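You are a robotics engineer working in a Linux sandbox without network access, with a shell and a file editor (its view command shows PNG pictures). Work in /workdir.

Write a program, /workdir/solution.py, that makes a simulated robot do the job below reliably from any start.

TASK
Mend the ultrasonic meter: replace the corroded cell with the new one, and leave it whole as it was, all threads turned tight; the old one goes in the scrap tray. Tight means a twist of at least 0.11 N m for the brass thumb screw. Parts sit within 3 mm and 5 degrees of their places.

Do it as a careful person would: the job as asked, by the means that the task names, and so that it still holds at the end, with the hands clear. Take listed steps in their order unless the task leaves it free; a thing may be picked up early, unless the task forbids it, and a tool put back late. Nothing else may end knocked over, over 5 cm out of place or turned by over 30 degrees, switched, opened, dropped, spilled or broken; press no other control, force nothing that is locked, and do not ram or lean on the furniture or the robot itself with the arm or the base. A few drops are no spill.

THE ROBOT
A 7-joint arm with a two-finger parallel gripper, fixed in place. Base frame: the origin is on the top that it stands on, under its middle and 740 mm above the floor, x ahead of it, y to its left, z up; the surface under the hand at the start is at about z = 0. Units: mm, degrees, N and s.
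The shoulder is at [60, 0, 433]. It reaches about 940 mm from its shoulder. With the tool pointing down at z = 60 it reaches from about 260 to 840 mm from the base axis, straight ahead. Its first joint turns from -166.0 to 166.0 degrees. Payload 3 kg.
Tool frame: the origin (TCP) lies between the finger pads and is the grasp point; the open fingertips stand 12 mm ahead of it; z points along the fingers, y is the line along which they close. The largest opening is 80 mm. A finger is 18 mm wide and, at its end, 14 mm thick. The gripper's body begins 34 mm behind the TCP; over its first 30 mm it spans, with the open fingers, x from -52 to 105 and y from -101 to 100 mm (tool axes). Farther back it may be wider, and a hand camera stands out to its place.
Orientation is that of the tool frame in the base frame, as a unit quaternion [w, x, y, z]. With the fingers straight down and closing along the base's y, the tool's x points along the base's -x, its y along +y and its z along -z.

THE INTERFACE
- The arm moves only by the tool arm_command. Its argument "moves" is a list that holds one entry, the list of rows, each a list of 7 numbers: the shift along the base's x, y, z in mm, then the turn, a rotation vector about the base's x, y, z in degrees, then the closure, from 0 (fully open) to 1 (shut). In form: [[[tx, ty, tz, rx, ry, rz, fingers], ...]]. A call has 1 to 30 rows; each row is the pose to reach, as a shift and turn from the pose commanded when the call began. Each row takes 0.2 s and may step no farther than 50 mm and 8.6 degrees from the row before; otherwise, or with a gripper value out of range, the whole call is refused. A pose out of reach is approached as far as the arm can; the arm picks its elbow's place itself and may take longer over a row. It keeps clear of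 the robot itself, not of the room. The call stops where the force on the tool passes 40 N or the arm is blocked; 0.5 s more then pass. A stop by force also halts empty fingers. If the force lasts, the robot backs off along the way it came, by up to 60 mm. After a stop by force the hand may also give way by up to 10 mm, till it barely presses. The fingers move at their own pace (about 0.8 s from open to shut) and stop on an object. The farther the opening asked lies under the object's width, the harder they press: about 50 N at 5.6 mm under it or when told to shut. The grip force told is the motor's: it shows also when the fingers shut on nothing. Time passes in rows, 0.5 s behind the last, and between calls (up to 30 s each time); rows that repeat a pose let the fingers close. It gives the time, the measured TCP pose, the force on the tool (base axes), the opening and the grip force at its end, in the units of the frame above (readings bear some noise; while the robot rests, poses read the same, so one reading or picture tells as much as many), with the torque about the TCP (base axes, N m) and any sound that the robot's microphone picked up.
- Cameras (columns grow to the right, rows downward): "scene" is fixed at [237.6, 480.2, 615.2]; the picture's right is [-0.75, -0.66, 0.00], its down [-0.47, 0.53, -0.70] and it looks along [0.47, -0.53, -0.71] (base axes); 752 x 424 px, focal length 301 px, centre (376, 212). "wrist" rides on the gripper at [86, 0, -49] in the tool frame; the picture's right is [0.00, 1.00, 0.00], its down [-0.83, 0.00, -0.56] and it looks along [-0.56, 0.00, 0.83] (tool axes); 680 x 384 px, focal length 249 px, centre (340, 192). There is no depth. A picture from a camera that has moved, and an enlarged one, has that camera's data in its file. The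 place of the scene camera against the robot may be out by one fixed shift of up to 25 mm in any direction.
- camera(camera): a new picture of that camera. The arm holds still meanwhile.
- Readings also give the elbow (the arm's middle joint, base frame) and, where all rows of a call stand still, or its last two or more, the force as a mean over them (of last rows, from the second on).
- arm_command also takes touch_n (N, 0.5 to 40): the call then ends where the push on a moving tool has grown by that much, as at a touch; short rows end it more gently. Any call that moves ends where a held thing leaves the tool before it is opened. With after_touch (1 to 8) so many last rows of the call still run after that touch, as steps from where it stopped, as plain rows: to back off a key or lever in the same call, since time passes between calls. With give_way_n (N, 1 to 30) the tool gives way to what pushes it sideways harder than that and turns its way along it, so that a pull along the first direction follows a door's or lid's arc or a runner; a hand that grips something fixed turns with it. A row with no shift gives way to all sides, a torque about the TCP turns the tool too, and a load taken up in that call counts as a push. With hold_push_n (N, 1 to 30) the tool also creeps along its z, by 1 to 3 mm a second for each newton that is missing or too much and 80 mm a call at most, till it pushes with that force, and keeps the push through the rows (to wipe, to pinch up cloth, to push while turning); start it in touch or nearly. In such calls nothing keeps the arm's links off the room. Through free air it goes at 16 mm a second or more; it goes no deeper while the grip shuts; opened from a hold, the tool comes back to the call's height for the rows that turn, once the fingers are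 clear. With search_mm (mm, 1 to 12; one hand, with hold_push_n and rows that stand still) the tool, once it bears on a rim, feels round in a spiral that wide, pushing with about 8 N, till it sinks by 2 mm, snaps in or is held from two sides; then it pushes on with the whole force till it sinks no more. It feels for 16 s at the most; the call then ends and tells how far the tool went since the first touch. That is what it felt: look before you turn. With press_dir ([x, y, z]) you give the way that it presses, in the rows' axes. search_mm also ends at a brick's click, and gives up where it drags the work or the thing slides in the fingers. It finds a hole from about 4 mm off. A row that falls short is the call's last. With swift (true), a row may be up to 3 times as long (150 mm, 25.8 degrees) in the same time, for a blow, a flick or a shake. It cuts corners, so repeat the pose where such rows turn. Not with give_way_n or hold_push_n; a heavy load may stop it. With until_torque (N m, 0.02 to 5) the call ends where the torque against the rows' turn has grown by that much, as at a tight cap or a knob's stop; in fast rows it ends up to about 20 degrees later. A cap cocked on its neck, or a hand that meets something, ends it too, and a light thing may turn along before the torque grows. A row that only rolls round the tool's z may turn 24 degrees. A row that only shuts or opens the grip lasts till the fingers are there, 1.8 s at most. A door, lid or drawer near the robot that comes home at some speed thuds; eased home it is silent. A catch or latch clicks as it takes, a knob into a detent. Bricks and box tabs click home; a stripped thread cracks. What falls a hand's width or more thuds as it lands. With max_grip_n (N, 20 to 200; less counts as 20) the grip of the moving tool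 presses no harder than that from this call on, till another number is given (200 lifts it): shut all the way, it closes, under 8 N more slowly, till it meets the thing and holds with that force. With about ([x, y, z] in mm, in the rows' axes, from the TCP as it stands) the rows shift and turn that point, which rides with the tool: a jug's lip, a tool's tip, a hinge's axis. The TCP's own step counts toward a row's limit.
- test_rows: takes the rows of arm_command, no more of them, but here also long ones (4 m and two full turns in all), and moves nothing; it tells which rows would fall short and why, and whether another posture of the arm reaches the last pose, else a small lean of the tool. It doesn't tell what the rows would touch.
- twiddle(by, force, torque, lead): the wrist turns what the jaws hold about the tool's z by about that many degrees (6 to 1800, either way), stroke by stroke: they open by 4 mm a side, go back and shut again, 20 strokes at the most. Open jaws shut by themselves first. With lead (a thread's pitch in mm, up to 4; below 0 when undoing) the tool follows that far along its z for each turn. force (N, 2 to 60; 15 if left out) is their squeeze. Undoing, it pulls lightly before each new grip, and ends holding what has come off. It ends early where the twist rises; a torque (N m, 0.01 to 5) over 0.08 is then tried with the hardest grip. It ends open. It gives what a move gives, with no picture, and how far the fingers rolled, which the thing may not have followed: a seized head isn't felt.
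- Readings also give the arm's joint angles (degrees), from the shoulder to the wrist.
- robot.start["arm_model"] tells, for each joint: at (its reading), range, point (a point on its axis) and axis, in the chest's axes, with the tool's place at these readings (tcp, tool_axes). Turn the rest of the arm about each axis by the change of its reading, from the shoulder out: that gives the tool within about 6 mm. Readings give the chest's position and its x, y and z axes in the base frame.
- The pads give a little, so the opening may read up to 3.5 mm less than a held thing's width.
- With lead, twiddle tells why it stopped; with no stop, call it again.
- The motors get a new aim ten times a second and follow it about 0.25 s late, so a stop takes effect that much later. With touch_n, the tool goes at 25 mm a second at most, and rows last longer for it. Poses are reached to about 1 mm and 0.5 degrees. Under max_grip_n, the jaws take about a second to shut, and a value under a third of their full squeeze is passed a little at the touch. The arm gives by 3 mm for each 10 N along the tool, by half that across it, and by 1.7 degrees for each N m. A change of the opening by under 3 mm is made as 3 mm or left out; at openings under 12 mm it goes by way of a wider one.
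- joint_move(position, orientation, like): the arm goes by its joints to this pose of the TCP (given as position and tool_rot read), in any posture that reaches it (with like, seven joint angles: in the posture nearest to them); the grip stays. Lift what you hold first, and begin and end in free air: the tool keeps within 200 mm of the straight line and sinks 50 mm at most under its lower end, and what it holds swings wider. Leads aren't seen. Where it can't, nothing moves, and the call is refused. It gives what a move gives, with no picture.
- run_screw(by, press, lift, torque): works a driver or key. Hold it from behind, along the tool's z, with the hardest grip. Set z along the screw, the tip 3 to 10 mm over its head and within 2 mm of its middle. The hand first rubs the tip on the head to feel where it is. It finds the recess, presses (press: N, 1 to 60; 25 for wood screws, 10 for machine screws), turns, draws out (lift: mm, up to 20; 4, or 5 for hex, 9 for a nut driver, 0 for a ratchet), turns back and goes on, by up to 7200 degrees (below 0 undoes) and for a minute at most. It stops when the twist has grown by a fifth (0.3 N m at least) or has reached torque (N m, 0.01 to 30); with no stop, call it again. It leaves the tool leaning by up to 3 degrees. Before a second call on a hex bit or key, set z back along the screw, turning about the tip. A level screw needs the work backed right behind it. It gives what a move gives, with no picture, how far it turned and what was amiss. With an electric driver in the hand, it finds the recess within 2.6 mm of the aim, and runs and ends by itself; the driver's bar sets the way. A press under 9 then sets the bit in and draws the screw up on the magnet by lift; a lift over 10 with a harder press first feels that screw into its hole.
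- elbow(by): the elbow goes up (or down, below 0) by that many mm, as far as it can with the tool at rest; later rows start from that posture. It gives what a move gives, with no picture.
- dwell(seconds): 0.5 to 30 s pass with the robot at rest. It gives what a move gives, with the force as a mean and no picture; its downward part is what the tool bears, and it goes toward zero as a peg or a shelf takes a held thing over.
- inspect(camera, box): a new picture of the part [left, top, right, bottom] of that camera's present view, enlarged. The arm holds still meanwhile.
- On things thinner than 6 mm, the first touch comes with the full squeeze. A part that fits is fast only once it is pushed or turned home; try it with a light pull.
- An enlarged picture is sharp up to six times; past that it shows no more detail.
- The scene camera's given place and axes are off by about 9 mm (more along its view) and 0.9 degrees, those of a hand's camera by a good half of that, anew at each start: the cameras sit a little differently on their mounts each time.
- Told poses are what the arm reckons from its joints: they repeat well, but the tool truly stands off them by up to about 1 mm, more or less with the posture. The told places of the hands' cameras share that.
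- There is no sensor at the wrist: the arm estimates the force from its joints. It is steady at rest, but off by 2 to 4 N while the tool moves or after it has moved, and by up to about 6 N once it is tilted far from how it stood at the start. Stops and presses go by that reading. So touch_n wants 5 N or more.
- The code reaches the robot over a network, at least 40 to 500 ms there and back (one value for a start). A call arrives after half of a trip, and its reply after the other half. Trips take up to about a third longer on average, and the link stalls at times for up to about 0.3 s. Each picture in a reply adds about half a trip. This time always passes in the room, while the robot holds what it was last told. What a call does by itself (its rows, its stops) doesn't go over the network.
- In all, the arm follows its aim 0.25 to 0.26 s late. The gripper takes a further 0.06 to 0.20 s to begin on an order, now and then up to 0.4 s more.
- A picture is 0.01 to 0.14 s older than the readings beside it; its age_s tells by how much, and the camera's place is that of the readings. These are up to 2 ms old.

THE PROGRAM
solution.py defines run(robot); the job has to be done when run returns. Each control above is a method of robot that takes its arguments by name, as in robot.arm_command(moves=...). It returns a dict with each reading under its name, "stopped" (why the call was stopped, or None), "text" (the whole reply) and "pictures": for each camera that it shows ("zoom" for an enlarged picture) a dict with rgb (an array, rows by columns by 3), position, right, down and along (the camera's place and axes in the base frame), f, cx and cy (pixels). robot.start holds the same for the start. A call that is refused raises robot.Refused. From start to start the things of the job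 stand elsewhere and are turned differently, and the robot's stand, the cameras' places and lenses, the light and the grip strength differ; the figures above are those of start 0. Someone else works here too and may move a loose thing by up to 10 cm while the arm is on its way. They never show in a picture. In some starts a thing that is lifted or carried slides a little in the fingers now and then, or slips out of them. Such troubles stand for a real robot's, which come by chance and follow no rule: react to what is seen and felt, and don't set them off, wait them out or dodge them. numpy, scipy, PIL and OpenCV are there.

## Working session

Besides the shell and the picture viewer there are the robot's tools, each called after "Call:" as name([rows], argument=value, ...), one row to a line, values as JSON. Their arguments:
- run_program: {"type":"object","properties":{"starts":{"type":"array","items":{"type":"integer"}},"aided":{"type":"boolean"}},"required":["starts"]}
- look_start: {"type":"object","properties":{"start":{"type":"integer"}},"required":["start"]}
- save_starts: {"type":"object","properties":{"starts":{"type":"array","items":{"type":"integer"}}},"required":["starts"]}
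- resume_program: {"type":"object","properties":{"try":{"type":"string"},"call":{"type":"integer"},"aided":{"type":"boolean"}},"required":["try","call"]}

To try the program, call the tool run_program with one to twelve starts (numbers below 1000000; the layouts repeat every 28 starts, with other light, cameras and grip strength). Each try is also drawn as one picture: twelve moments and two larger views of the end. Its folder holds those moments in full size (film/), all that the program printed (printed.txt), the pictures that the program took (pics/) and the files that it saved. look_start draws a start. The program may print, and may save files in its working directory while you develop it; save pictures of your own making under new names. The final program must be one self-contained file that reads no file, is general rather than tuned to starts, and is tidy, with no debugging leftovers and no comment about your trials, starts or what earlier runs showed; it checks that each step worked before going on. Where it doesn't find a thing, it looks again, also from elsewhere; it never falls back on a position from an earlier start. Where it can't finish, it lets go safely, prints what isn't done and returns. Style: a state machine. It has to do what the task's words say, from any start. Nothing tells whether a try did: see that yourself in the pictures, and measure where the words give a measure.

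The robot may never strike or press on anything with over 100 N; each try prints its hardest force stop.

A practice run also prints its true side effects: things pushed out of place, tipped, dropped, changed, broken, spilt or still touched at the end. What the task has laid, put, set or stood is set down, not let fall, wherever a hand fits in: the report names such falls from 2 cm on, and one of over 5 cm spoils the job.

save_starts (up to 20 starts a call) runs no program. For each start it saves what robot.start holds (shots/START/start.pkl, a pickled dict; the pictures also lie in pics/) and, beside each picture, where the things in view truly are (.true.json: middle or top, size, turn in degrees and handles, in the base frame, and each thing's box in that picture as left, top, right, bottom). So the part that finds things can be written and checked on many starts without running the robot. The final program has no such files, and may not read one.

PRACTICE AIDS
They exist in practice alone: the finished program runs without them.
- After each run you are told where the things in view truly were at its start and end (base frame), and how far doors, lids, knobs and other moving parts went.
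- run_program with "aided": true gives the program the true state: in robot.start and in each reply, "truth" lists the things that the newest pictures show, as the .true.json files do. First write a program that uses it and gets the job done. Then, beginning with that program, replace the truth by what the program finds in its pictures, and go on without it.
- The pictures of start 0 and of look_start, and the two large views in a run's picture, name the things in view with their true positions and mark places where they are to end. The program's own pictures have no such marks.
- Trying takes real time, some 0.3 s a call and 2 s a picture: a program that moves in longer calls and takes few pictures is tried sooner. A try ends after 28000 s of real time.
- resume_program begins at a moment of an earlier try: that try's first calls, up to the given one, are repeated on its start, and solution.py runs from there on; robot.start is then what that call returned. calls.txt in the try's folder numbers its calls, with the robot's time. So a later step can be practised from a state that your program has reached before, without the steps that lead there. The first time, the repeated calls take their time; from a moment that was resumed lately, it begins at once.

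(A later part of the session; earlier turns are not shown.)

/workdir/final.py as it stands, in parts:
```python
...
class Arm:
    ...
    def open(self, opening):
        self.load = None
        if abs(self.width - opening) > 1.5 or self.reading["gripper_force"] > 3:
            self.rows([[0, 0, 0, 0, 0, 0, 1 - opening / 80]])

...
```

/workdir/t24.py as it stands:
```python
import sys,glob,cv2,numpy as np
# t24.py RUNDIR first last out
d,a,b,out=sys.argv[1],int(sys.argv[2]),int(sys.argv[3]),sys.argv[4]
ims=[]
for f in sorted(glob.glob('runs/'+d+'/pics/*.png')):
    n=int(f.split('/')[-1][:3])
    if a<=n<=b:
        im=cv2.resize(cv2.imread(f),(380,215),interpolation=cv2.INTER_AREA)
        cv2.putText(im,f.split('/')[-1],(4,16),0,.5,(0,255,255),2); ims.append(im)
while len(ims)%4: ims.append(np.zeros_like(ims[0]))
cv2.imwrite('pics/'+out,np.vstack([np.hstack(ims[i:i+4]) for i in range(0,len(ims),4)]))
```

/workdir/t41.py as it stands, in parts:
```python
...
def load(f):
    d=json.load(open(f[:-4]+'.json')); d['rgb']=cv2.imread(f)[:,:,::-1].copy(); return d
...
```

```bash
cd /workdir && python3 t24.py 107_start8033 155 221 x.png; cat src/z_dev.py; cat src/d_arm.py
```

```text
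# ================================================================ DEV ONLY
import pickle as _pk, time as _time, traceback as _tb
_REC, _LOG, _EVENTS = [], [], []
_TRUTH, _LEAN, _ELB = {}, [], []
def _log(*a): _LOG.append(' '.join(str(x) for x in a))
def _fmt(v):
    if isinstance(v, np.ndarray) and v.shape == (4, 4):
        return '(%.1f %.1f %.1f y%.1f p%.1f r%.1f)' % (*v[:3, 3], yaw_of(v), np.degrees(np.arcsin(np.clip(v[2, 0], -1, 1))), np.degrees(np.arcsin(np.clip(v[2, 1], -1, 1))))
    if isinstance(v, np.ndarray): return str(np.round(v, 2).tolist())
    if isinstance(v, float): return '%.2f' % v
    return str(v)
def _truth(names):
    return ' | '.join('%s %s y%s t%s' % (t['name'][-9:], t.get('centre', t.get('top')), t['yaw'], t.get('tilt')) for t in _TRUTH.values() if any(n in t['name'] for n in names))
def _now(): return _JOBS[0].arm.reading['time'] if _JOBS else 0
def _watch(owner, name, names, show=lambda r, a: _fmt(r)):
    get, put = (globals().get, globals().__setitem__) if owner is None else (lambda n: getattr(owner, n), lambda n, f: setattr(owner, n, f))
    f = get(name)
    def g(*a, **k):
        r = f(*a, **k); n = names(a) if callable(names) else names
        _log('%6.1f %s' % (_now(), name), show(r, a), ('  TRUE ' + _truth(n)) if _TRUTH and n else '')
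        if name in ('fit_held_cell', 'fit_cover'):
            if r is None: _EVENTS.append('unseen')
            elif distance(r, a[1]) > 3 and _JOBS[0].arm.load: _EVENTS.append('slid%.0f' % distance(r, a[1]))
        return r
    put(name, g)
_cellname = lambda n: ['new cell' if n == 'new cell' else 'corroded']
_watch(None, 'find_cell', lambda a: _cellname(a[1])); _watch(None, 'find_tray', ['tray']); _watch(None, 'find_cover', ['cover']); _watch(None, 'find_leaflet', ['leaf'])
_watch(None, 'fit_cover', ['cover'], lambda r, a: _fmt(r) + ' guess ' + _fmt(a[1])); _watch(None, 'fit_held_cell', ['new cell'], lambda r, a: _fmt(r) + ' guess ' + _fmt(a[1]))
_watch(None, 'calibrate', ['cover'], lambda r, a: '%d %s %s' % (len(a[0]), _fmt(r[0]), _fmt(r[1])))
_watch(Arm, 'twiddle', ['screw'], lambda r, a: r.split('chest axes')[1].split('\n', 1)[1:])
_watch(Job, 'screw_is_held', []); _watch(Job, 'leave_screw', ['screw'], lambda r, a: a[1:])
_watch(Job, 'plan_cell_grasp', lambda a: _cellname(a[1]), lambda r, a: _fmt(a[0].things[a[1]]) + (' none' if r is None else ' cost %.1f op %d w %d tool %s' % (r.cost, r.opening, r.width, _fmt(a[0].things[a[1]] @ r.tool))))
class _Spy:
    def __init__(s, r):
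        s.r = r; s.start = r.start; s.Refused = r.Refused; s.n = 0; s.last = r.start; s.state = ''; s.gain = 1
        if _EXPOSE:
            s.gain = float(np.clip(_EXPOSE / np.median(np.asarray(r.start['pictures']['wrist']['rgb']).mean(2)), *_GAINS)); _EVENTS.append('[gain %.2f]' % s.gain); s.expose(s.start)
    def expose(s, d):
        for p in (d.get('pictures') or {}).values(): p['rgb'] = np.clip(np.asarray(p['rgb']) * s.gain, 0, 255).astype(np.uint8)
    def __getattr__(s, name):
        f = getattr(s.r, name)
        def call(**k):
            load = _JOBS[0].arm.load if _JOBS else None
            if name == 'arm_command' and load and _FAULTS.get(load.name):
                rows = k['moves'][0]; left = _FAULTS[load.name]
                if left[0] < len(rows) - 1:
                    n = left.pop(0); _EVENTS.append('[drop %s]' % load.name); o = 1 - (load.width + 6) / 80
                    k = dict(moves=[[r if i < n else r[:6] + [o] for i, r in enumerate(rows[:n + 3])]], **({'touch_n': k['touch_n']} if 'touch_n' in k else {}))
                    d = f(**k); s.n += 1; _log('     DROP', load.name, d['position'])
                    k = dict(moves=[[[0, 0, 0, 0, 0, 0, o]] * 2]); d = f(**k); s.n += 1; d['stopped'] = 'dev drop'; d['gripper_force'] = 0; s.last = d
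                    return d
                left[0] -= len(rows) - 1
            d = f(**k); s.n += 1
            ts = d.get('truth') or []
            if _EXPOSE: s.expose(d)
            if any('screw' in t['name'] for t in ts):
                for key in [key for key in _TRUTH if 'screw' in key]: del _TRUTH[key]
            for i, t in enumerate(ts): _TRUTH[t['name'] + (str(i) if 'screw' in t['name'] else '')] = t
            if 'position' in d:
                s.last = d; e = np.array(d['elbow'][:2]) - SHOULDER; u = unit(np.array(d['position'][:2]) - SHOULDER); _LEAN.append(u[0] * e[1] - u[1] * e[0]); _ELB.append(d['elbow'])
                if name == 'elbow': _EVENTS.append('[elbow %.0f>%.0f]' % tuple(_LEAN[-2:]))
                if 'blocked' in (d.get('stopped') or '') or 'its limit' in (d.get('stopped') or ''): _EVENTS.append('{#%d %s}' % (s.n, d['stopped'][18:130]))
            if name in ('camera', 'inspect'):
                p = list(d['pictures'].values())[0]
                _REC.append(dict(n=s.n, state=s.state, kind=name, cam=k['camera'], pic={a: b for a, b in p.items() if a != 'rgb'}, truth=d.get('truth'),
                                 reading={a: b for a, b in s.last.items() if a not in ('pictures', 'truth', 'text', 'arm_model')}))
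            elif 'position' in d:
                if d.get('stopped') or d.get('sound') or _VERBOSE:
                    _log('     #%d %s t%.1f p%s F%s w%s g%s J7 %.0f %s %s' % (s.n, name, d['time'], d['position'], d['wrist_force'], d['grip_width'], d['gripper_force'], d['joint angles'][6], (d['stopped'] or '')[:70], d.get('sound') or ''))
            return d
        return call
_VERBOSE, _EXPOSE, _GAINS = False, None, (0.6, 1.45)
_JOBS, _FAULTS, _PRESET = [], {}, None
_SHORT = {'locate_meter': 'L', 'settle_elbow': 'E', 'survey': 'S', 'undo_screw': 'u', 'fetch_cover': 'fC', 'park_cover': 'pC', 'pull_old_cell': 'pull', 'bin_old_cell': 'bin', 'check_tray': 'ct',
          'fetch_cell': 'fc', 'insert_cell': 'ins', 'check_cell': 'cc', 'seat_cover': 'sC', 'start_screw': 's', 'tighten_screw': 't', 'withdraw': 'W', 'back_off': 'BACK'}
_run = run
def run(robot):
    spy = _Spy(robot)
    jobs = _JOBS
    if _PRESET:
        spy.start = dict(robot.start, pictures=spy.camera(camera='wrist')['pictures'])
        init = Job.__init__
        def preset(self, r):
            init(self, r); P = {k: np.array(v) for k, v in _PRESET.items()}
            self.set_meter(P['meter']); self.leaflet = P['leaflet']; self.arm.mount_error = P['mount']; self.arm.cast = P['cast']
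            self.things.update({'scrap tray': P['tray'], 'new cell': P['cell']}); self.screws = {1: 'loose', -1: 'loose'}; self.surveyed = True
            self.arm.closure = 1 - self.arm.width / 80
        Job.__init__ = preset; Job.locate_meter = lambda self: 'choose_step'
    for name, f in list(vars(Job).items()):
        if callable(f) and f.__code__.co_argcount == 1 and not name.startswith('_') and name in _STATES:
            def wrap_(f, name):
                def g(self):
                    if not jobs: jobs.append(self)
                    spy.state = name; _EVENTS.append(_SHORT.get(name, name))
                    _log('%6.1f == %s (call %d)' % (self.arm.reading['time'], name, spy.n))
                    try: return f(self)
                    except Exception as e:
                        _EVENTS.append('!%s(%s)' % (type(e).__name__, str(e.args[0] if e.args else '')[:60]))
                        _log('       !! %s %s at %s' % (type(e).__name__, e.args[:1], [x.name + ':' + str(x.lineno) for x in _tb.extract_tb(e.__traceback__)][1:])); raise
                return g
            setattr(Job, name, wrap_(f, name))
    try: _run(spy)
    finally:
        j = jobs[0]
        _log('END', _fmt(j.meter), _truth(['cover', 'screw', 'cell', 'tray']))
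        open('log.txt', 'w').write('\n'.join(_LOG) + '\n'); print(' '.join(_EVENTS), '| lean %.0f..%.0f mast %.0f' % (min(_LEAN[18:] or [0]), max(_LEAN[18:] or [0]), min(np.hypot(e[0] + 166, e[1] - 181) for e in _ELB[18:] or _ELB)))
        _pk.dump(dict(rec=_REC, mount=j.arm.mount_error, cast=j.arm.cast, meter=j.meter, leaflet=j.leaflet, things=j.things, truth=_TRUTH, gain=spy.gain), open('rec.pkl', 'wb'))
_STATES = [s for s in STATES if s != "choose_step"]


# ---------------------------------------------------------------- the arm

class Blocked(Exception):
    """The arm met something, or found no way."""


class Stuck(Blocked):
    """The arm can't go on in its present posture."""


class Dropped(Exception):
    """The held thing has left the fingers; the arguments are its name and the pose from which it fell."""


class Unfinished(Exception):
    """The job can't be carried on."""


def azimuth(pose):
    return heading(place(pose)[:2] - SHOULDER)


def wrist_angle(tool):
    """About where the arm's last joint stands at that tool pose."""
    return wrap(azimuth(tool) - yaw_of(tool) + 225.0) - 45.0


def tool_at(point, wrist):
    """The tool pointing down at a point, with the last joint at about that angle."""
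    return level(*point, heading(np.asarray(point)[:2] - SHOULDER) + 180.0 - wrist) @ DOWN


def tool_for(model, joints):
    """The tool's pose at those joint angles, by the robot's model of its arm."""
    chain, tool = motion(z=SHOULDER_Z), motion(*model["tcp"])
    for point, axis, turn in zip(model["point"], model["axis"], np.subtract(joints, model["at"])):
        chain = chain @ motion(*point, *np.multiply(axis, turn)) @ inverse(motion(*point))
    tool[:3, :3] = np.transpose(model["tool_axes"])
    return chain @ tool


def wrist_frame(tool):
    """A frame on the tool's axis at the height of the wrist, with x away from the shoulder and z up the tool."""
    up, outward = -tool[:3, 2], np.append(place(tool)[:2] - SHOULDER, 0.0)
    left = unit(np.cross(up, outward))
    frame = np.eye(4)
    frame[:3] = np.stack([np.cross(left, up), left, up, place(tool) + WRIST_BEHIND * up], 1)
    return frame


def reachable(tool):
    wrist = apply(wrist_frame(tool), (-WRIST_INWARD, 0, 0))
    return (np.linalg.norm(wrist - (*SHOULDER, SHOULDER_Z)) < WRIST_REACH
            and np.linalg.norm(place(tool)[:2] - SHOULDER) > 250
            and WRIST_ANGLES[0] <= wrist_angle(tool) <= WRIST_ANGLES[1])


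def wrist_strain(tool):
    """A cost for turning the last joint far from the middle of its range."""
    off = abs(wrist_angle(tool) + 50)
    return off / 100 + max(off - 140, 0) / 4


def wrist_solids(tool):
    frame = wrist_frame(tool)
    return [(frame, box) for box in WRIST_BOXES]


def hand_solids(tool, opening, narrowest=None):
    return [(tool, box) for box in HAND_BOXES + finger_boxes(opening, narrowest)] + wrist_solids(tool)


def straight_way(start, end, step, turn=8.0):
    """Poses from start (left out) to end; the hand rolls the way round that its last joint allows."""
    roll = wrap(azimuth(end) - azimuth(start)) - (wrist_angle(end) - wrist_angle(start))
    if abs(wrap(yaw_of(end) - yaw_of(start))) < 20:
        roll = wrap(roll)
    lean = rotation_between(start, motion(rz=-roll) @ end)
    count = max(1, int(np.ceil(max(distance(start, end) / step, np.hypot(roll, np.linalg.norm(lean)) / turn))))
    shift_and_lean, spin = np.append(place(end) - place(start), lean), np.array([0, 0, 0, 0, 0, roll])
    return [stepped(stepped(start, share * shift_and_lean), share * spin) for share in np.arange(1, count + 1) / count]


@dataclass
class Load:
    """What the hand holds: its name, its width between the pads, and its pose in the tool frame."""
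    name: str
    width: float
    pose: np.ndarray


class Arm:
    """The robot's controls in terms of tool poses, with the newest readings."""

    def __init__(self, robot):
        self.robot = robot
        self.reading = robot.start
        self.aim = self.pose  # the commanded pose, from which rows count
        self.closure = 0.0
        self.load = None
        self.lens = robot.start["pictures"]["wrist"]
        self.mount = inverse(self.pose) @ told_pose(self.lens)
        self.mount_error = np.zeros(6)
        self.cast = None

    @property
    def pose(self):
        w, x, y, z = self.reading["tool_rot"]
        pose = np.eye(4)
        pose[:3, :3], pose[:3, 3] = Rotation.from_quat([x, y, z, w]).as_matrix(), self.reading["position"]
        return pose

    @property
    def width(self):
        return self.reading["grip_width"]

    @property
    def force(self):
        return np.array(self.reading["wrist_force"], float)

    @property
    def behind_mast(self):
        """Whether the elbow lies so far back that the robot's mast bars its way to the front."""
        return self.reading["elbow"][0] < -80 and self.reading["elbow"][1] < 120

    @property
    def elbow_lean(self):
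        """How far the elbow stands out of the upright plane through the shoulder and the tool."""
        (x, y), (dx, dy) = self.reading["elbow"][:2] - SHOULDER, unit(place(self.pose)[:2] - SHOULDER)
        return abs(x * dy - y * dx)

    @property
    def held(self):
        """The pose of the held thing."""
        return self.pose @ self.load.pose

    def bringing(self, pose):
        """The tool pose that brings the held thing to a pose."""
        return pose @ inverse(self.load.pose)

    def holds(self, width):
        return self.reading["gripper_force"] > 3 and -4.5 < self.width - width < 4.5

    def solids(self, tool, opening=None):
        solids = hand_solids(tool, self.width if opening is None else opening)
        return solids + [(tool @ self.load.pose, SHAPES[self.load.name][0])] if self.load else solids

    def rows(self, rows, **options):
        """Run rows; gives why they were stopped, or None."""
        self.reading = self.robot.arm_command(moves=[[[float(value) for value in row] for row in rows]], **options)
        self.closure, aim = rows[-1][6], stepped(self.aim, rows[-1][:6])
        short = np.any(np.abs(step_between(aim, self.pose)) > 10)
        if self.reading["stopped"] or short:
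            self.aim = self.pose
        elif distance(aim, self.pose) < 1.5 and np.any(rows[-1][:6]):
            self.aim = stepped(aim, 0.25 * step_between(aim, self.pose))
        else:
            self.aim = aim
        if self.load and not self.holds(self.load.width):
            dropped, self.load = Dropped(self.load.name, self.held), None
            raise dropped
        if short and not self.reading["stopped"]:
            raise Stuck("the arm fell short")
        return self.reading["stopped"]

    def follow(self, poses, **options):
        """Go through closely spaced poses; gives why the arm stopped short, or None."""
        while poses:
            rows = []
            while poses and len(rows) < 29 and np.linalg.norm(rotation_between(self.aim, poses[0])) < 165:
                rows.append([*step_between(self.aim, poses[0]), self.closure])
                poses = poses[1:]
            stopped = self.rows(rows + rows[-1:], **options)
            if stopped:
                return stopped
        return None

    def move(self, *corners, step=40.0):
        """Go through free air by way of the corners."""
        starts = (self.aim,) + corners[:-1]
        stopped = self.follow([pose for a, b in zip(starts, corners) for pose in straight_way(a, b, step)])
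        if stopped and distance(self.pose, corners[-1]) > 3:
            raise Blocked(stopped)
        if distance(self.pose, self.aim) > 1.5:  # in free air the tool stands where it is commanded
            self.aim = self.pose

    def swing(self, goal, joints):
        """Go by the joints to a pose high in the air, in the posture nearest to those angles."""
        x, y, z, w = Rotation.from_matrix(goal[:3, :3]).as_quat().tolist()
        self.reading = self.robot.joint_move(position=place(goal).tolist(), orientation=[w, x, y, z],
                                             like=[float(angle) for angle in joints])
        self.aim = self.pose

    def pass_mast(self):
        """Bring an arm that lies behind the robot's mast to the front: stretch it, stand it up, fold it down."""
        first = np.array(self.reading["joint angles"])
        stretched = np.where(np.arange(7) == 3, 12, first)
        standing = np.where(np.arange(7) == 1, 0, stretched)
        postures = np.array([first, stretched, standing, (80, 0, 0, 12, 0, 55, 0), (80, 0, 0, 125, 0, 55, 0)])
        for start, end in zip(postures, postures[1:]):
            for joints in np.linspace(start, end, 5)[1:]:
                self.swing(tool_for(self.robot.start["arm_model"], joints), joints)

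    def rise(self, z):
        """Go up to at least that height, on a slant away from the robot's mast if that is near."""
        offset = place(self.pose)[:2] - MAST
        away = max(310 - np.linalg.norm(offset), 0) * unit(offset)
        self.move(motion(*away, max(z - self.pose[2, 3], 0)) @ self.pose)

    def lift_elbow(self, leeway):
        """Bring the elbow upright, clear of walls and mast, if it leans out more than the hand's roll accounts for."""
        if self.elbow_lean > leeway + 0.6 * abs(wrist_angle(self.pose) + 50):
            self.reading = self.robot.elbow(by=200)
            self.aim = self.pose

    def feel(self, goal, force, step=4.0):
        """Go slowly toward a pose until the push has grown by that force; gives the mm that are left."""
        self.follow(straight_way(self.aim, goal, step), touch_n=force)
        return distance(self.pose, goal)

    def open(self, opening):
        self.load = None
        if abs(self.width - opening) > 1.5 or self.reading["gripper_force"] > 3:
            self.rows([[0, 0, 0, 0, 0, 0, 1 - opening / 80]])

    def shut(self, force):
        self.rows([[0, 0, 0, 0, 0, 0, 1.0]], max_grip_n=force)

    def twiddle(self, **arguments):
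        """Let the wrist turn a screw; gives the reply's words."""
        self.reading = self.robot.twiddle(**arguments)
        self.closure, self.aim = 1 - self.width / 80, self.pose
        return self.reading["text"]

    def _view(self, picture):
        fingers = [(self.pose, grown(box, 1.0)) for box in finger_boxes(self.width)]
        return View(picture, self.mount_error, self.cast, fingers)

    def look(self):
        """A picture of the bench; what the hand holds counts as being in the way."""
        view = self._view(self.robot.camera(camera="wrist")["pictures"]["wrist"])
        if self.load:
            view.blockers.append((self.held, grown(SHAPES[self.load.name][0], 3)))
        return view

    def look_at(self, points):
        """An enlarged picture that takes in those points."""
        whole = View(self.lens)
        pixels = whole.project(points, self.pose @ self.mount @ motion(*self.mount_error))
        low, high = np.clip(pixels.min(0), 0, whole.size), np.clip(pixels.max(0), 0, whole.size)
        size = whole.size * np.clip(((high - low) / whole.size).max(), 0.2, 1.0)
        corner = np.clip((low + high - size) / 2, 0, whole.size - size)
        box = [int(value) for value in (*corner, *(corner + size))]
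        return self._view(self.robot.inspect(camera="wrist", box=box)["pictures"]["zoom"])
```

View /workdir/pics/x.png

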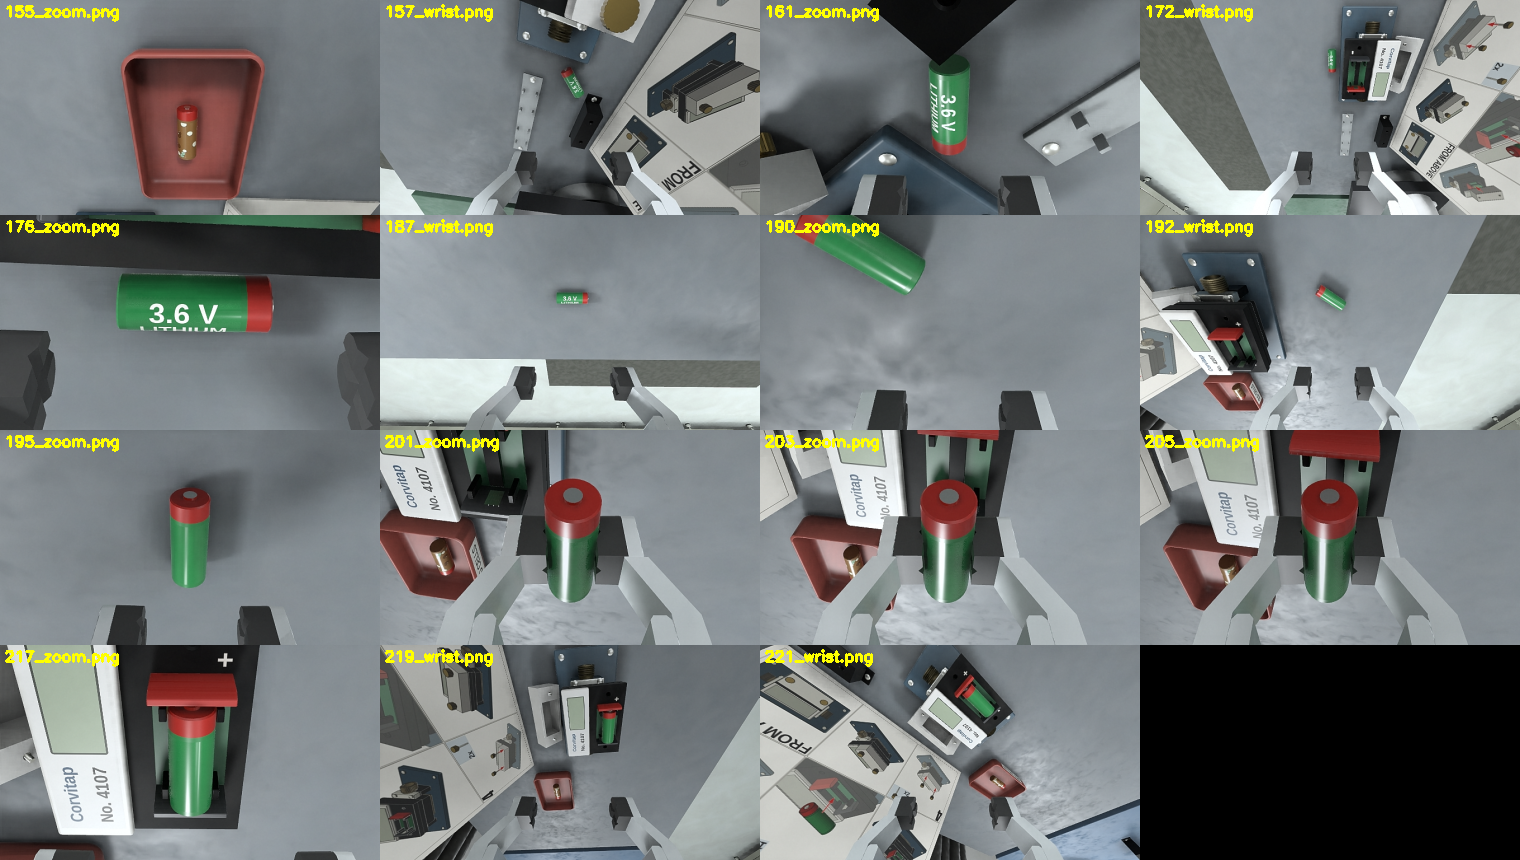

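```bash
cd /workdir && python3 - <<'E'
import pickle,numpy as np
d=pickle.load(open('runs/107_start8033/rec.pkl','rb'))
for r in d['rec']:
    if 100<r['n']<146:
        print(r['n'],r['state'],r['reading']['position'],r['reading']['tool_rot'],[ (t['name'],t.get('centre'),t.get('tilt')) for t in r['truth'] if 'cover' in t['name']])
print(d['meter'],d['things'])
E
cat runs/107_start8033/printed.txt | tail; ls runs/107_start8033/film; sed -n 1,198p src/a_geom.py
```

```text
111 fetch_cell [675.3, 239.2, 225.4] [0.001, 0.002, 1.0, 0.002] [('white battery cover', [540.0, 185.0, 98.0], 0)]
114 fetch_cell [670.1, 252.5, 63.9] [0.0, 1.0, -0.003, 0.007] [('white battery cover', [540.0, 185.0, 98.0], 0)]
120 bin_old_cell [765.4, 123.2, 58.4] [0.0, 1.0, -0.007, 0.002] [('white battery cover', [540.0, 185.0, 98.0], 0)]
126 check_tray [770.2, 120.9, 121.0] [-0.001, 1.0, 0.0, -0.003] [('white battery cover', [540.0, 185.0, 98.0], 0)]
128 fetch_cell [400.3, 179.0, 160.7] [0.003, 0.988, 0.155, -0.001] [('white battery cover', [540.0, 185.0, 98.0], 0)]
131 fetch_cell [399.9, 178.2, 64.0] [0.005, -0.383, 0.924, 0.002] [('white battery cover', [539.0, 139.0, 26.0], 135)]
141 fetch_cell [540.1, 287.8, 275.0] [-0.002, 1.0, 0.0, 0.003] [('white battery cover', [539.0, 139.0, 26.0], 135)]
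144 fetch_cell [543.7, 294.5, 68.2] [0.214, 0.684, -0.66, 0.224] [('white battery cover', [539.0, 139.0, 26.0], 135)]
[[-9.99999263e-01 -1.21397631e-03  0.00000000e+00  5.39987334e+02]
 [ 1.21397631e-03 -9.99999263e-01  0.00000000e+00  2.42617107e+02]
 [ 0.00000000e+00  0.00000000e+00  1.00000000e+00 -1.26636525e-02]
 [ 0.00000000e+00  0.00000000e+00  0.00000000e+00  1.00000000e+00]] {'cover': array([[-9.99993725e-01, -3.52389393e-03,  3.64565046e-04,
         5.40642806e+02],
       [ 3.52303720e-03, -9.99991092e-01, -2.32455032e-03,
         1.86092329e+02],
       [ 3.72753267e-04, -2.32325136e-03,  9.99997232e-01,
         8.36161550e+01],
       [ 0.00000000e+00,  0.00000000e+00,  0.00000000e+00,
         1.00000000e+00]]), 'old cell': array([[ 9.9999200e-01,  0.0000000e+00, -3.9999840e-03,  7.7061800e+02],
       [ 0.0000000e+00,  1.0000000e+00,  0.0000000e+00,  1.2080000e+02],
       [ 3.9999840e-03,  0.0000000e+00,  9.9999200e-01,  1.6100036e+01],
       [ 0.0000000e+00,  0.0000000e+00,  0.0000000e+00,  1.0000000e+00]]), 'new cell': array([[-9.99995761e-01, -2.23871959e-03,  1.86176709e-03,
         5.40264146e+02],
       [ 2.44879721e-03, -9.92553283e-01,  1.21786636e-01,
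         2.42755678e+02],
       [ 1.57525691e-03,  1.21790679e-01,  9.92554557e-01,
         9.04494570e+01],
       [ 0.00000000e+00,  0.00000000e+00,  0.00000000e+00,
         1.00000000e+00]]), 'scrap tray': array([[-9.99999980e-01,  2.00974415e-04,  2.77498215e-06,
         7.71031889e+02],
       [-2.00974413e-04, -9.99999980e-01,  5.87180503e-07,
         1.20503477e+02],
       [ 2.77510011e-06,  5.86622790e-07,  1.00000000e+00,
        -1.72342905e-04],
       [ 0.00000000e+00,  0.00000000e+00,  0.00000000e+00,
         1.00000000e+00]])}
Stopped: the cover was not found. Not done: the cover is not on the meter; the thumb screws are not tight.
L S u u fC pC pull bin [drop old cell] !Dropped(old cell) BACK fc bin ct fc ins [drop new cell] !Dropped(new cell) BACK fc ins lay_cell_down fc fc ins cc fC !Unfinished(the cover was not found) | lean -68..79 mast 211
00_0s.png
01_27s.png
02_49s.png
03_75s.png
04_94s.png
05_124s.png
06_157s.png
07_205s.png
08_242s.png
09_304s.png
10_357s.png
11_431s.png
"""Change the cell of the ultrasonic meter.

A state machine: find the meter, calibrate the hand camera on its display, undo the thumb screws,
lift the cover off with the screws hanging in it, put the old cell in the scrap tray, press the new
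one in with its red end at the red post, put the cover back and tighten the screws.
After a mishap the hand backs off, looks again and takes the job up where it stands.

Units are mm, degrees and N. Poses are 4x4 matrices. The meter's frame lies on the table under the
middle of the cover, with x toward the red post and y toward the display.
"""
import itertools
from collections import Counter
from contextlib import suppress
from dataclasses import dataclass
from functools import cache

import cv2
import numpy as np
from scipy import ndimage
from scipy.optimize import least_squares
from scipy.spatial.transform import Rotation

# ---------------------------------------------------------------- sizes of the parts

DECK_Z = 78.0
SCREW_X = 44.0
HEAD_RADIUS = 9.0
THREAD_PITCH, THREAD_ANGLE = 0.7, 2200.0
COVER_LENGTH, COVER_WIDTH, COVER_HEIGHT = 111.0, 45.0, 28.0
CELL_RADIUS, CELL_RIM_RADIUS = 9.0, 8.8
CELL_BACK, CELL_BAND, CELL_FRONT = -24.35, 16.1, 23.55
CELL_LENGTH, CELL_SEAT_Z, CELL_ON_CLIPS_Z = 50.0, 91.0, 97.5
SLEEVE_HUES, SLEEVE_XS, BAND_XS = {"old cell": "brown", "new cell": "green"}, range(-20, 13, 4), (18, 20, 22)
LCD = (-3.5, 45.5, 35.4, 58.9)
LCD_Z = 84.3
TRAY_LENGTH, TRAY_WIDTH, TRAY_HEIGHT, TRAY_FLOOR = 140.0, 100.0, 30.0, 4.0
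LEAFLET_WIDTH, LEAFLET_HEIGHT, LEAFLET_LEAN, LEAFLET_DEPTH = 420.0, 265.0, 125.0, 195.0

# Boxes are (x0, x1, y0, y1, z0, z1).
METER_BODY = (-57, 57, -24, 68, 0, LCD_Z)
METER_PLATE = (-104, 104, -28, 76, 0, 11)
METER_PARTS = [(-57, 57, -24, 68, 0, DECK_Z), (-57, 57, 28, 68, DECK_Z, LCD_Z),  # case, display
               (-65, 65, -1, 51, 0, 58), (-79, 79, 10, 40, 20, 52), METER_PLATE]  # clamp, pipe
CELL_HOLDER = [(-31, -25.5, -16, 16, DECK_Z, 100), (25.5, 31, -16, 16, DECK_Z, 100),  # posts
               (-23, -17, -13, 13, DECK_Z, 96), (17, 23, -13, 13, DECK_Z, 96)]  # clips
SCREW_STAND = [(168, 250, 98, 126, 0, 43), (155, 265, 98, 126, 0, 8)]
PEG_STRIP = [(150, 342, -14, 17, 0, 4)] + [(x - 3, x + 3, y - 1.5, y + 1.5, 0, 13)
                                           for x in (180, 220, 270, 310) for y in (-9.5, 12.5)]
COVER_BOX = (-COVER_LENGTH / 2, COVER_LENGTH / 2, -COVER_WIDTH / 2, COVER_WIDTH / 2, 0, COVER_HEIGHT)
HEAD_BOXES = [(x - 11, x + 11, -11, 11, COVER_HEIGHT, COVER_HEIGHT + 21) for x in (-SCREW_X, SCREW_X)]
CELL_BOX = (-26, 26, -9, 9, -9, 9)
TRAY_PARTS = [(-72, -61, -52, 52, 0, 32), (61, 72, -52, 52, 0, 32), (-72, 72, -52, -41, 0, 32),
              (-72, 72, 41, 52, 0, 32), (-72, 72, -52, 52, 0, TRAY_FLOOR)]
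SHAPES = {"cover": [COVER_BOX] + HEAD_BOXES, "old cell": [CELL_BOX], "new cell": [CELL_BOX], "scrap tray": TRAY_PARTS}

# The robot: its slab and mast in the base frame, its hand in the tool frame.
SHOULDER, SHOULDER_Z = np.array([60.0, 0.0]), 433.0
MAST = np.array([-166.0, 181.0])
WRIST_BEHIND, WRIST_INWARD, WRIST_REACH = 207.0, 88.0, 695.0
WRIST_ANGLES = (-223.0, 130.0)
ROBOT_STAND = [(-230, 145, -115, 220, 0, 102), (-200, -130, 145, 215, 0, 900)]
TABLE = (-2000, 2000, -2000, 2000, -100, 0)
FINGERTIP = 12.0
HAND_BOXES = [(-24, 24, -101, 101, -105, -34), (-53, -24, -17, 17, -88, -45),
              (70, 106, -16, 16, -88, -42), (24, 70, -7, 7, -100, -65), (-45, 45, -90, 85, -160, -105)]
WRIST_BOXES = [(-120, 46, -48, 56, -52, 82), (-136, -40, -48, 130, -36, 82)]


def finger_boxes(opening, narrowest=None):
    """The two fingers; with narrowest, all the room that they pass through while they close that far."""
    inner, outer = (opening if narrowest is None else narrowest) / 2, opening / 2
    return [(-9, 9, *sorted((side * inner, side * (outer + thickness))), top, tip)
            for side in (-1, 1) for thickness, top, tip in ((14, -8, FINGERTIP), (19, -16, -8), (25, -34, -16))]


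# ---------------------------------------------------------------- poses

DOWN = np.diag([1.0, -1.0, -1.0, 1.0])  # frame @ DOWN is the tool pointing down, its camera on the frame's +x side


def wrap(angle):
    return (angle + 180.0) % 360.0 - 180.0


def unit(vector):
    return vector / np.linalg.norm(vector, axis=-1, keepdims=True)


def heading(vector):
    return float(np.degrees(np.arctan2(vector[1], vector[0])))


def motion(x=0.0, y=0.0, z=0.0, rx=0.0, ry=0.0, rz=0.0):
    """The pose of a shift and a rotation vector."""
    pose = np.eye(4)
    pose[:3, :3] = cv2.Rodrigues(np.radians([rx, ry, rz]).astype(float))[0]
    pose[:3, 3] = x, y, z
    return pose


def level(x, y, z, yaw):
    return motion(x, y, z, rz=yaw)


def raised(pose, height, up=(0, 0, 1)):
    return motion(*np.multiply(height, up)) @ pose


def inverse(pose):
    return np.linalg.inv(pose)


def apply(pose, points):
    return np.asarray(points, float) @ pose[:3, :3].T + pose[:3, 3]


def place(pose):
    return pose[:3, 3]


def yaw_of(pose):
    return heading(pose[:3, 0])


def tilt_of(pose):
    return float(np.degrees(np.arccos(np.clip(abs(pose[2, 2]), 0, 1))))


def rotation_between(start, end):
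    return Rotation.from_matrix(end[:3, :3] @ start[:3, :3].T).as_rotvec(degrees=True)


def stepped(pose, step):
    """A pose after a shift and a turn about its own origin, both in the base's axes."""
    after = motion(0, 0, 0, *step[3:6]) @ pose
    after[:3, 3] = place(pose) + step[:3]
    return after


def step_between(start, end):
    return np.concatenate([place(end) - place(start), rotation_between(start, end)])


def distance(a, b):
    return float(np.linalg.norm(place(a) - place(b)))


def grown(box, margin):
    return tuple(np.array(box) + margin * np.array([-1, 1, -1, 1, -1, 1]))


def pack(solids):
    """Turn (pose, box) pairs into arrays of middles, axes and half sizes."""
    poses, boxes = np.array([pose for pose, _ in solids]), np.array([box for _, box in solids], float)
    middles = (poses[:, :3, :3] @ (boxes[:, ::2] + boxes[:, 1::2])[..., None] / 2)[..., 0] + poses[:, :3, 3]
    return middles, poses[:, :3, :3].transpose(0, 2, 1), (boxes[:, 1::2] - boxes[:, ::2]) / 2


def gap(first, second):
    """The least gap between two packs of boxes, by separating axes; below 0 where they overlap."""
    (middle_a, axes_a, half_a), (middle_b, axes_b, half_b) = first, second
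    pairs = len(middle_a), len(middle_b)
    crossed = np.cross(axes_a[:, None, :, None], axes_b[None, :, None]).reshape(*pairs, 9, 3)
    ways = np.concatenate([np.broadcast_to(axes_a[:, None], (*pairs, 3, 3)),
                           np.broadcast_to(axes_b[None], (*pairs, 3, 3)), unit(crossed + 1e-9)], 2)
    apart = np.abs(ways @ (middle_b[None] - middle_a[:, None])[..., None])[..., 0]
    apart -= np.abs(ways @ (axes_a * half_a[..., None]).transpose(0, 2, 1)[:, None]).sum(-1)
    apart -= np.abs(ways @ (axes_b * half_b[..., None]).transpose(0, 2, 1)[None]).sum(-1)
    return float(apart.max(-1).min())


def hidden_by(box, eye, points):
    """Which points the box hides from the eye; all are given in the box's frame."""
    ray = points - eye
    ray = np.where(np.abs(ray) < 1e-9, 1e-9, ray)
    a, b = (np.array(box[::2]) - eye) / ray, (np.array(box[1::2]) - eye) / ray
    enter, leave = np.minimum(a, b).max(-1), np.maximum(a, b).min(-1)
    return (enter < leave) & (leave > 0) & (enter < 0.995)


def ring(x, radius, count=48):
    """A circle about the x axis."""
    angles = np.linspace(0, 2 * np.pi, count, endpoint=False)
    return np.stack([np.full(count, x), radius * np.cos(angles), radius * np.sin(angles)], 1)


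def grid(*axes):
    return np.array(list(itertools.product(*axes)), float)


def corners_of(box):
    return grid(box[:2], box[2:4], box[4:])


def misfit(box, a, b):
    """How far apart a box's corners lie at two poses, at most."""
    return float(np.linalg.norm(apply(a, corners_of(box)) - apply(b, corners_of(box)), axis=1).max())
```

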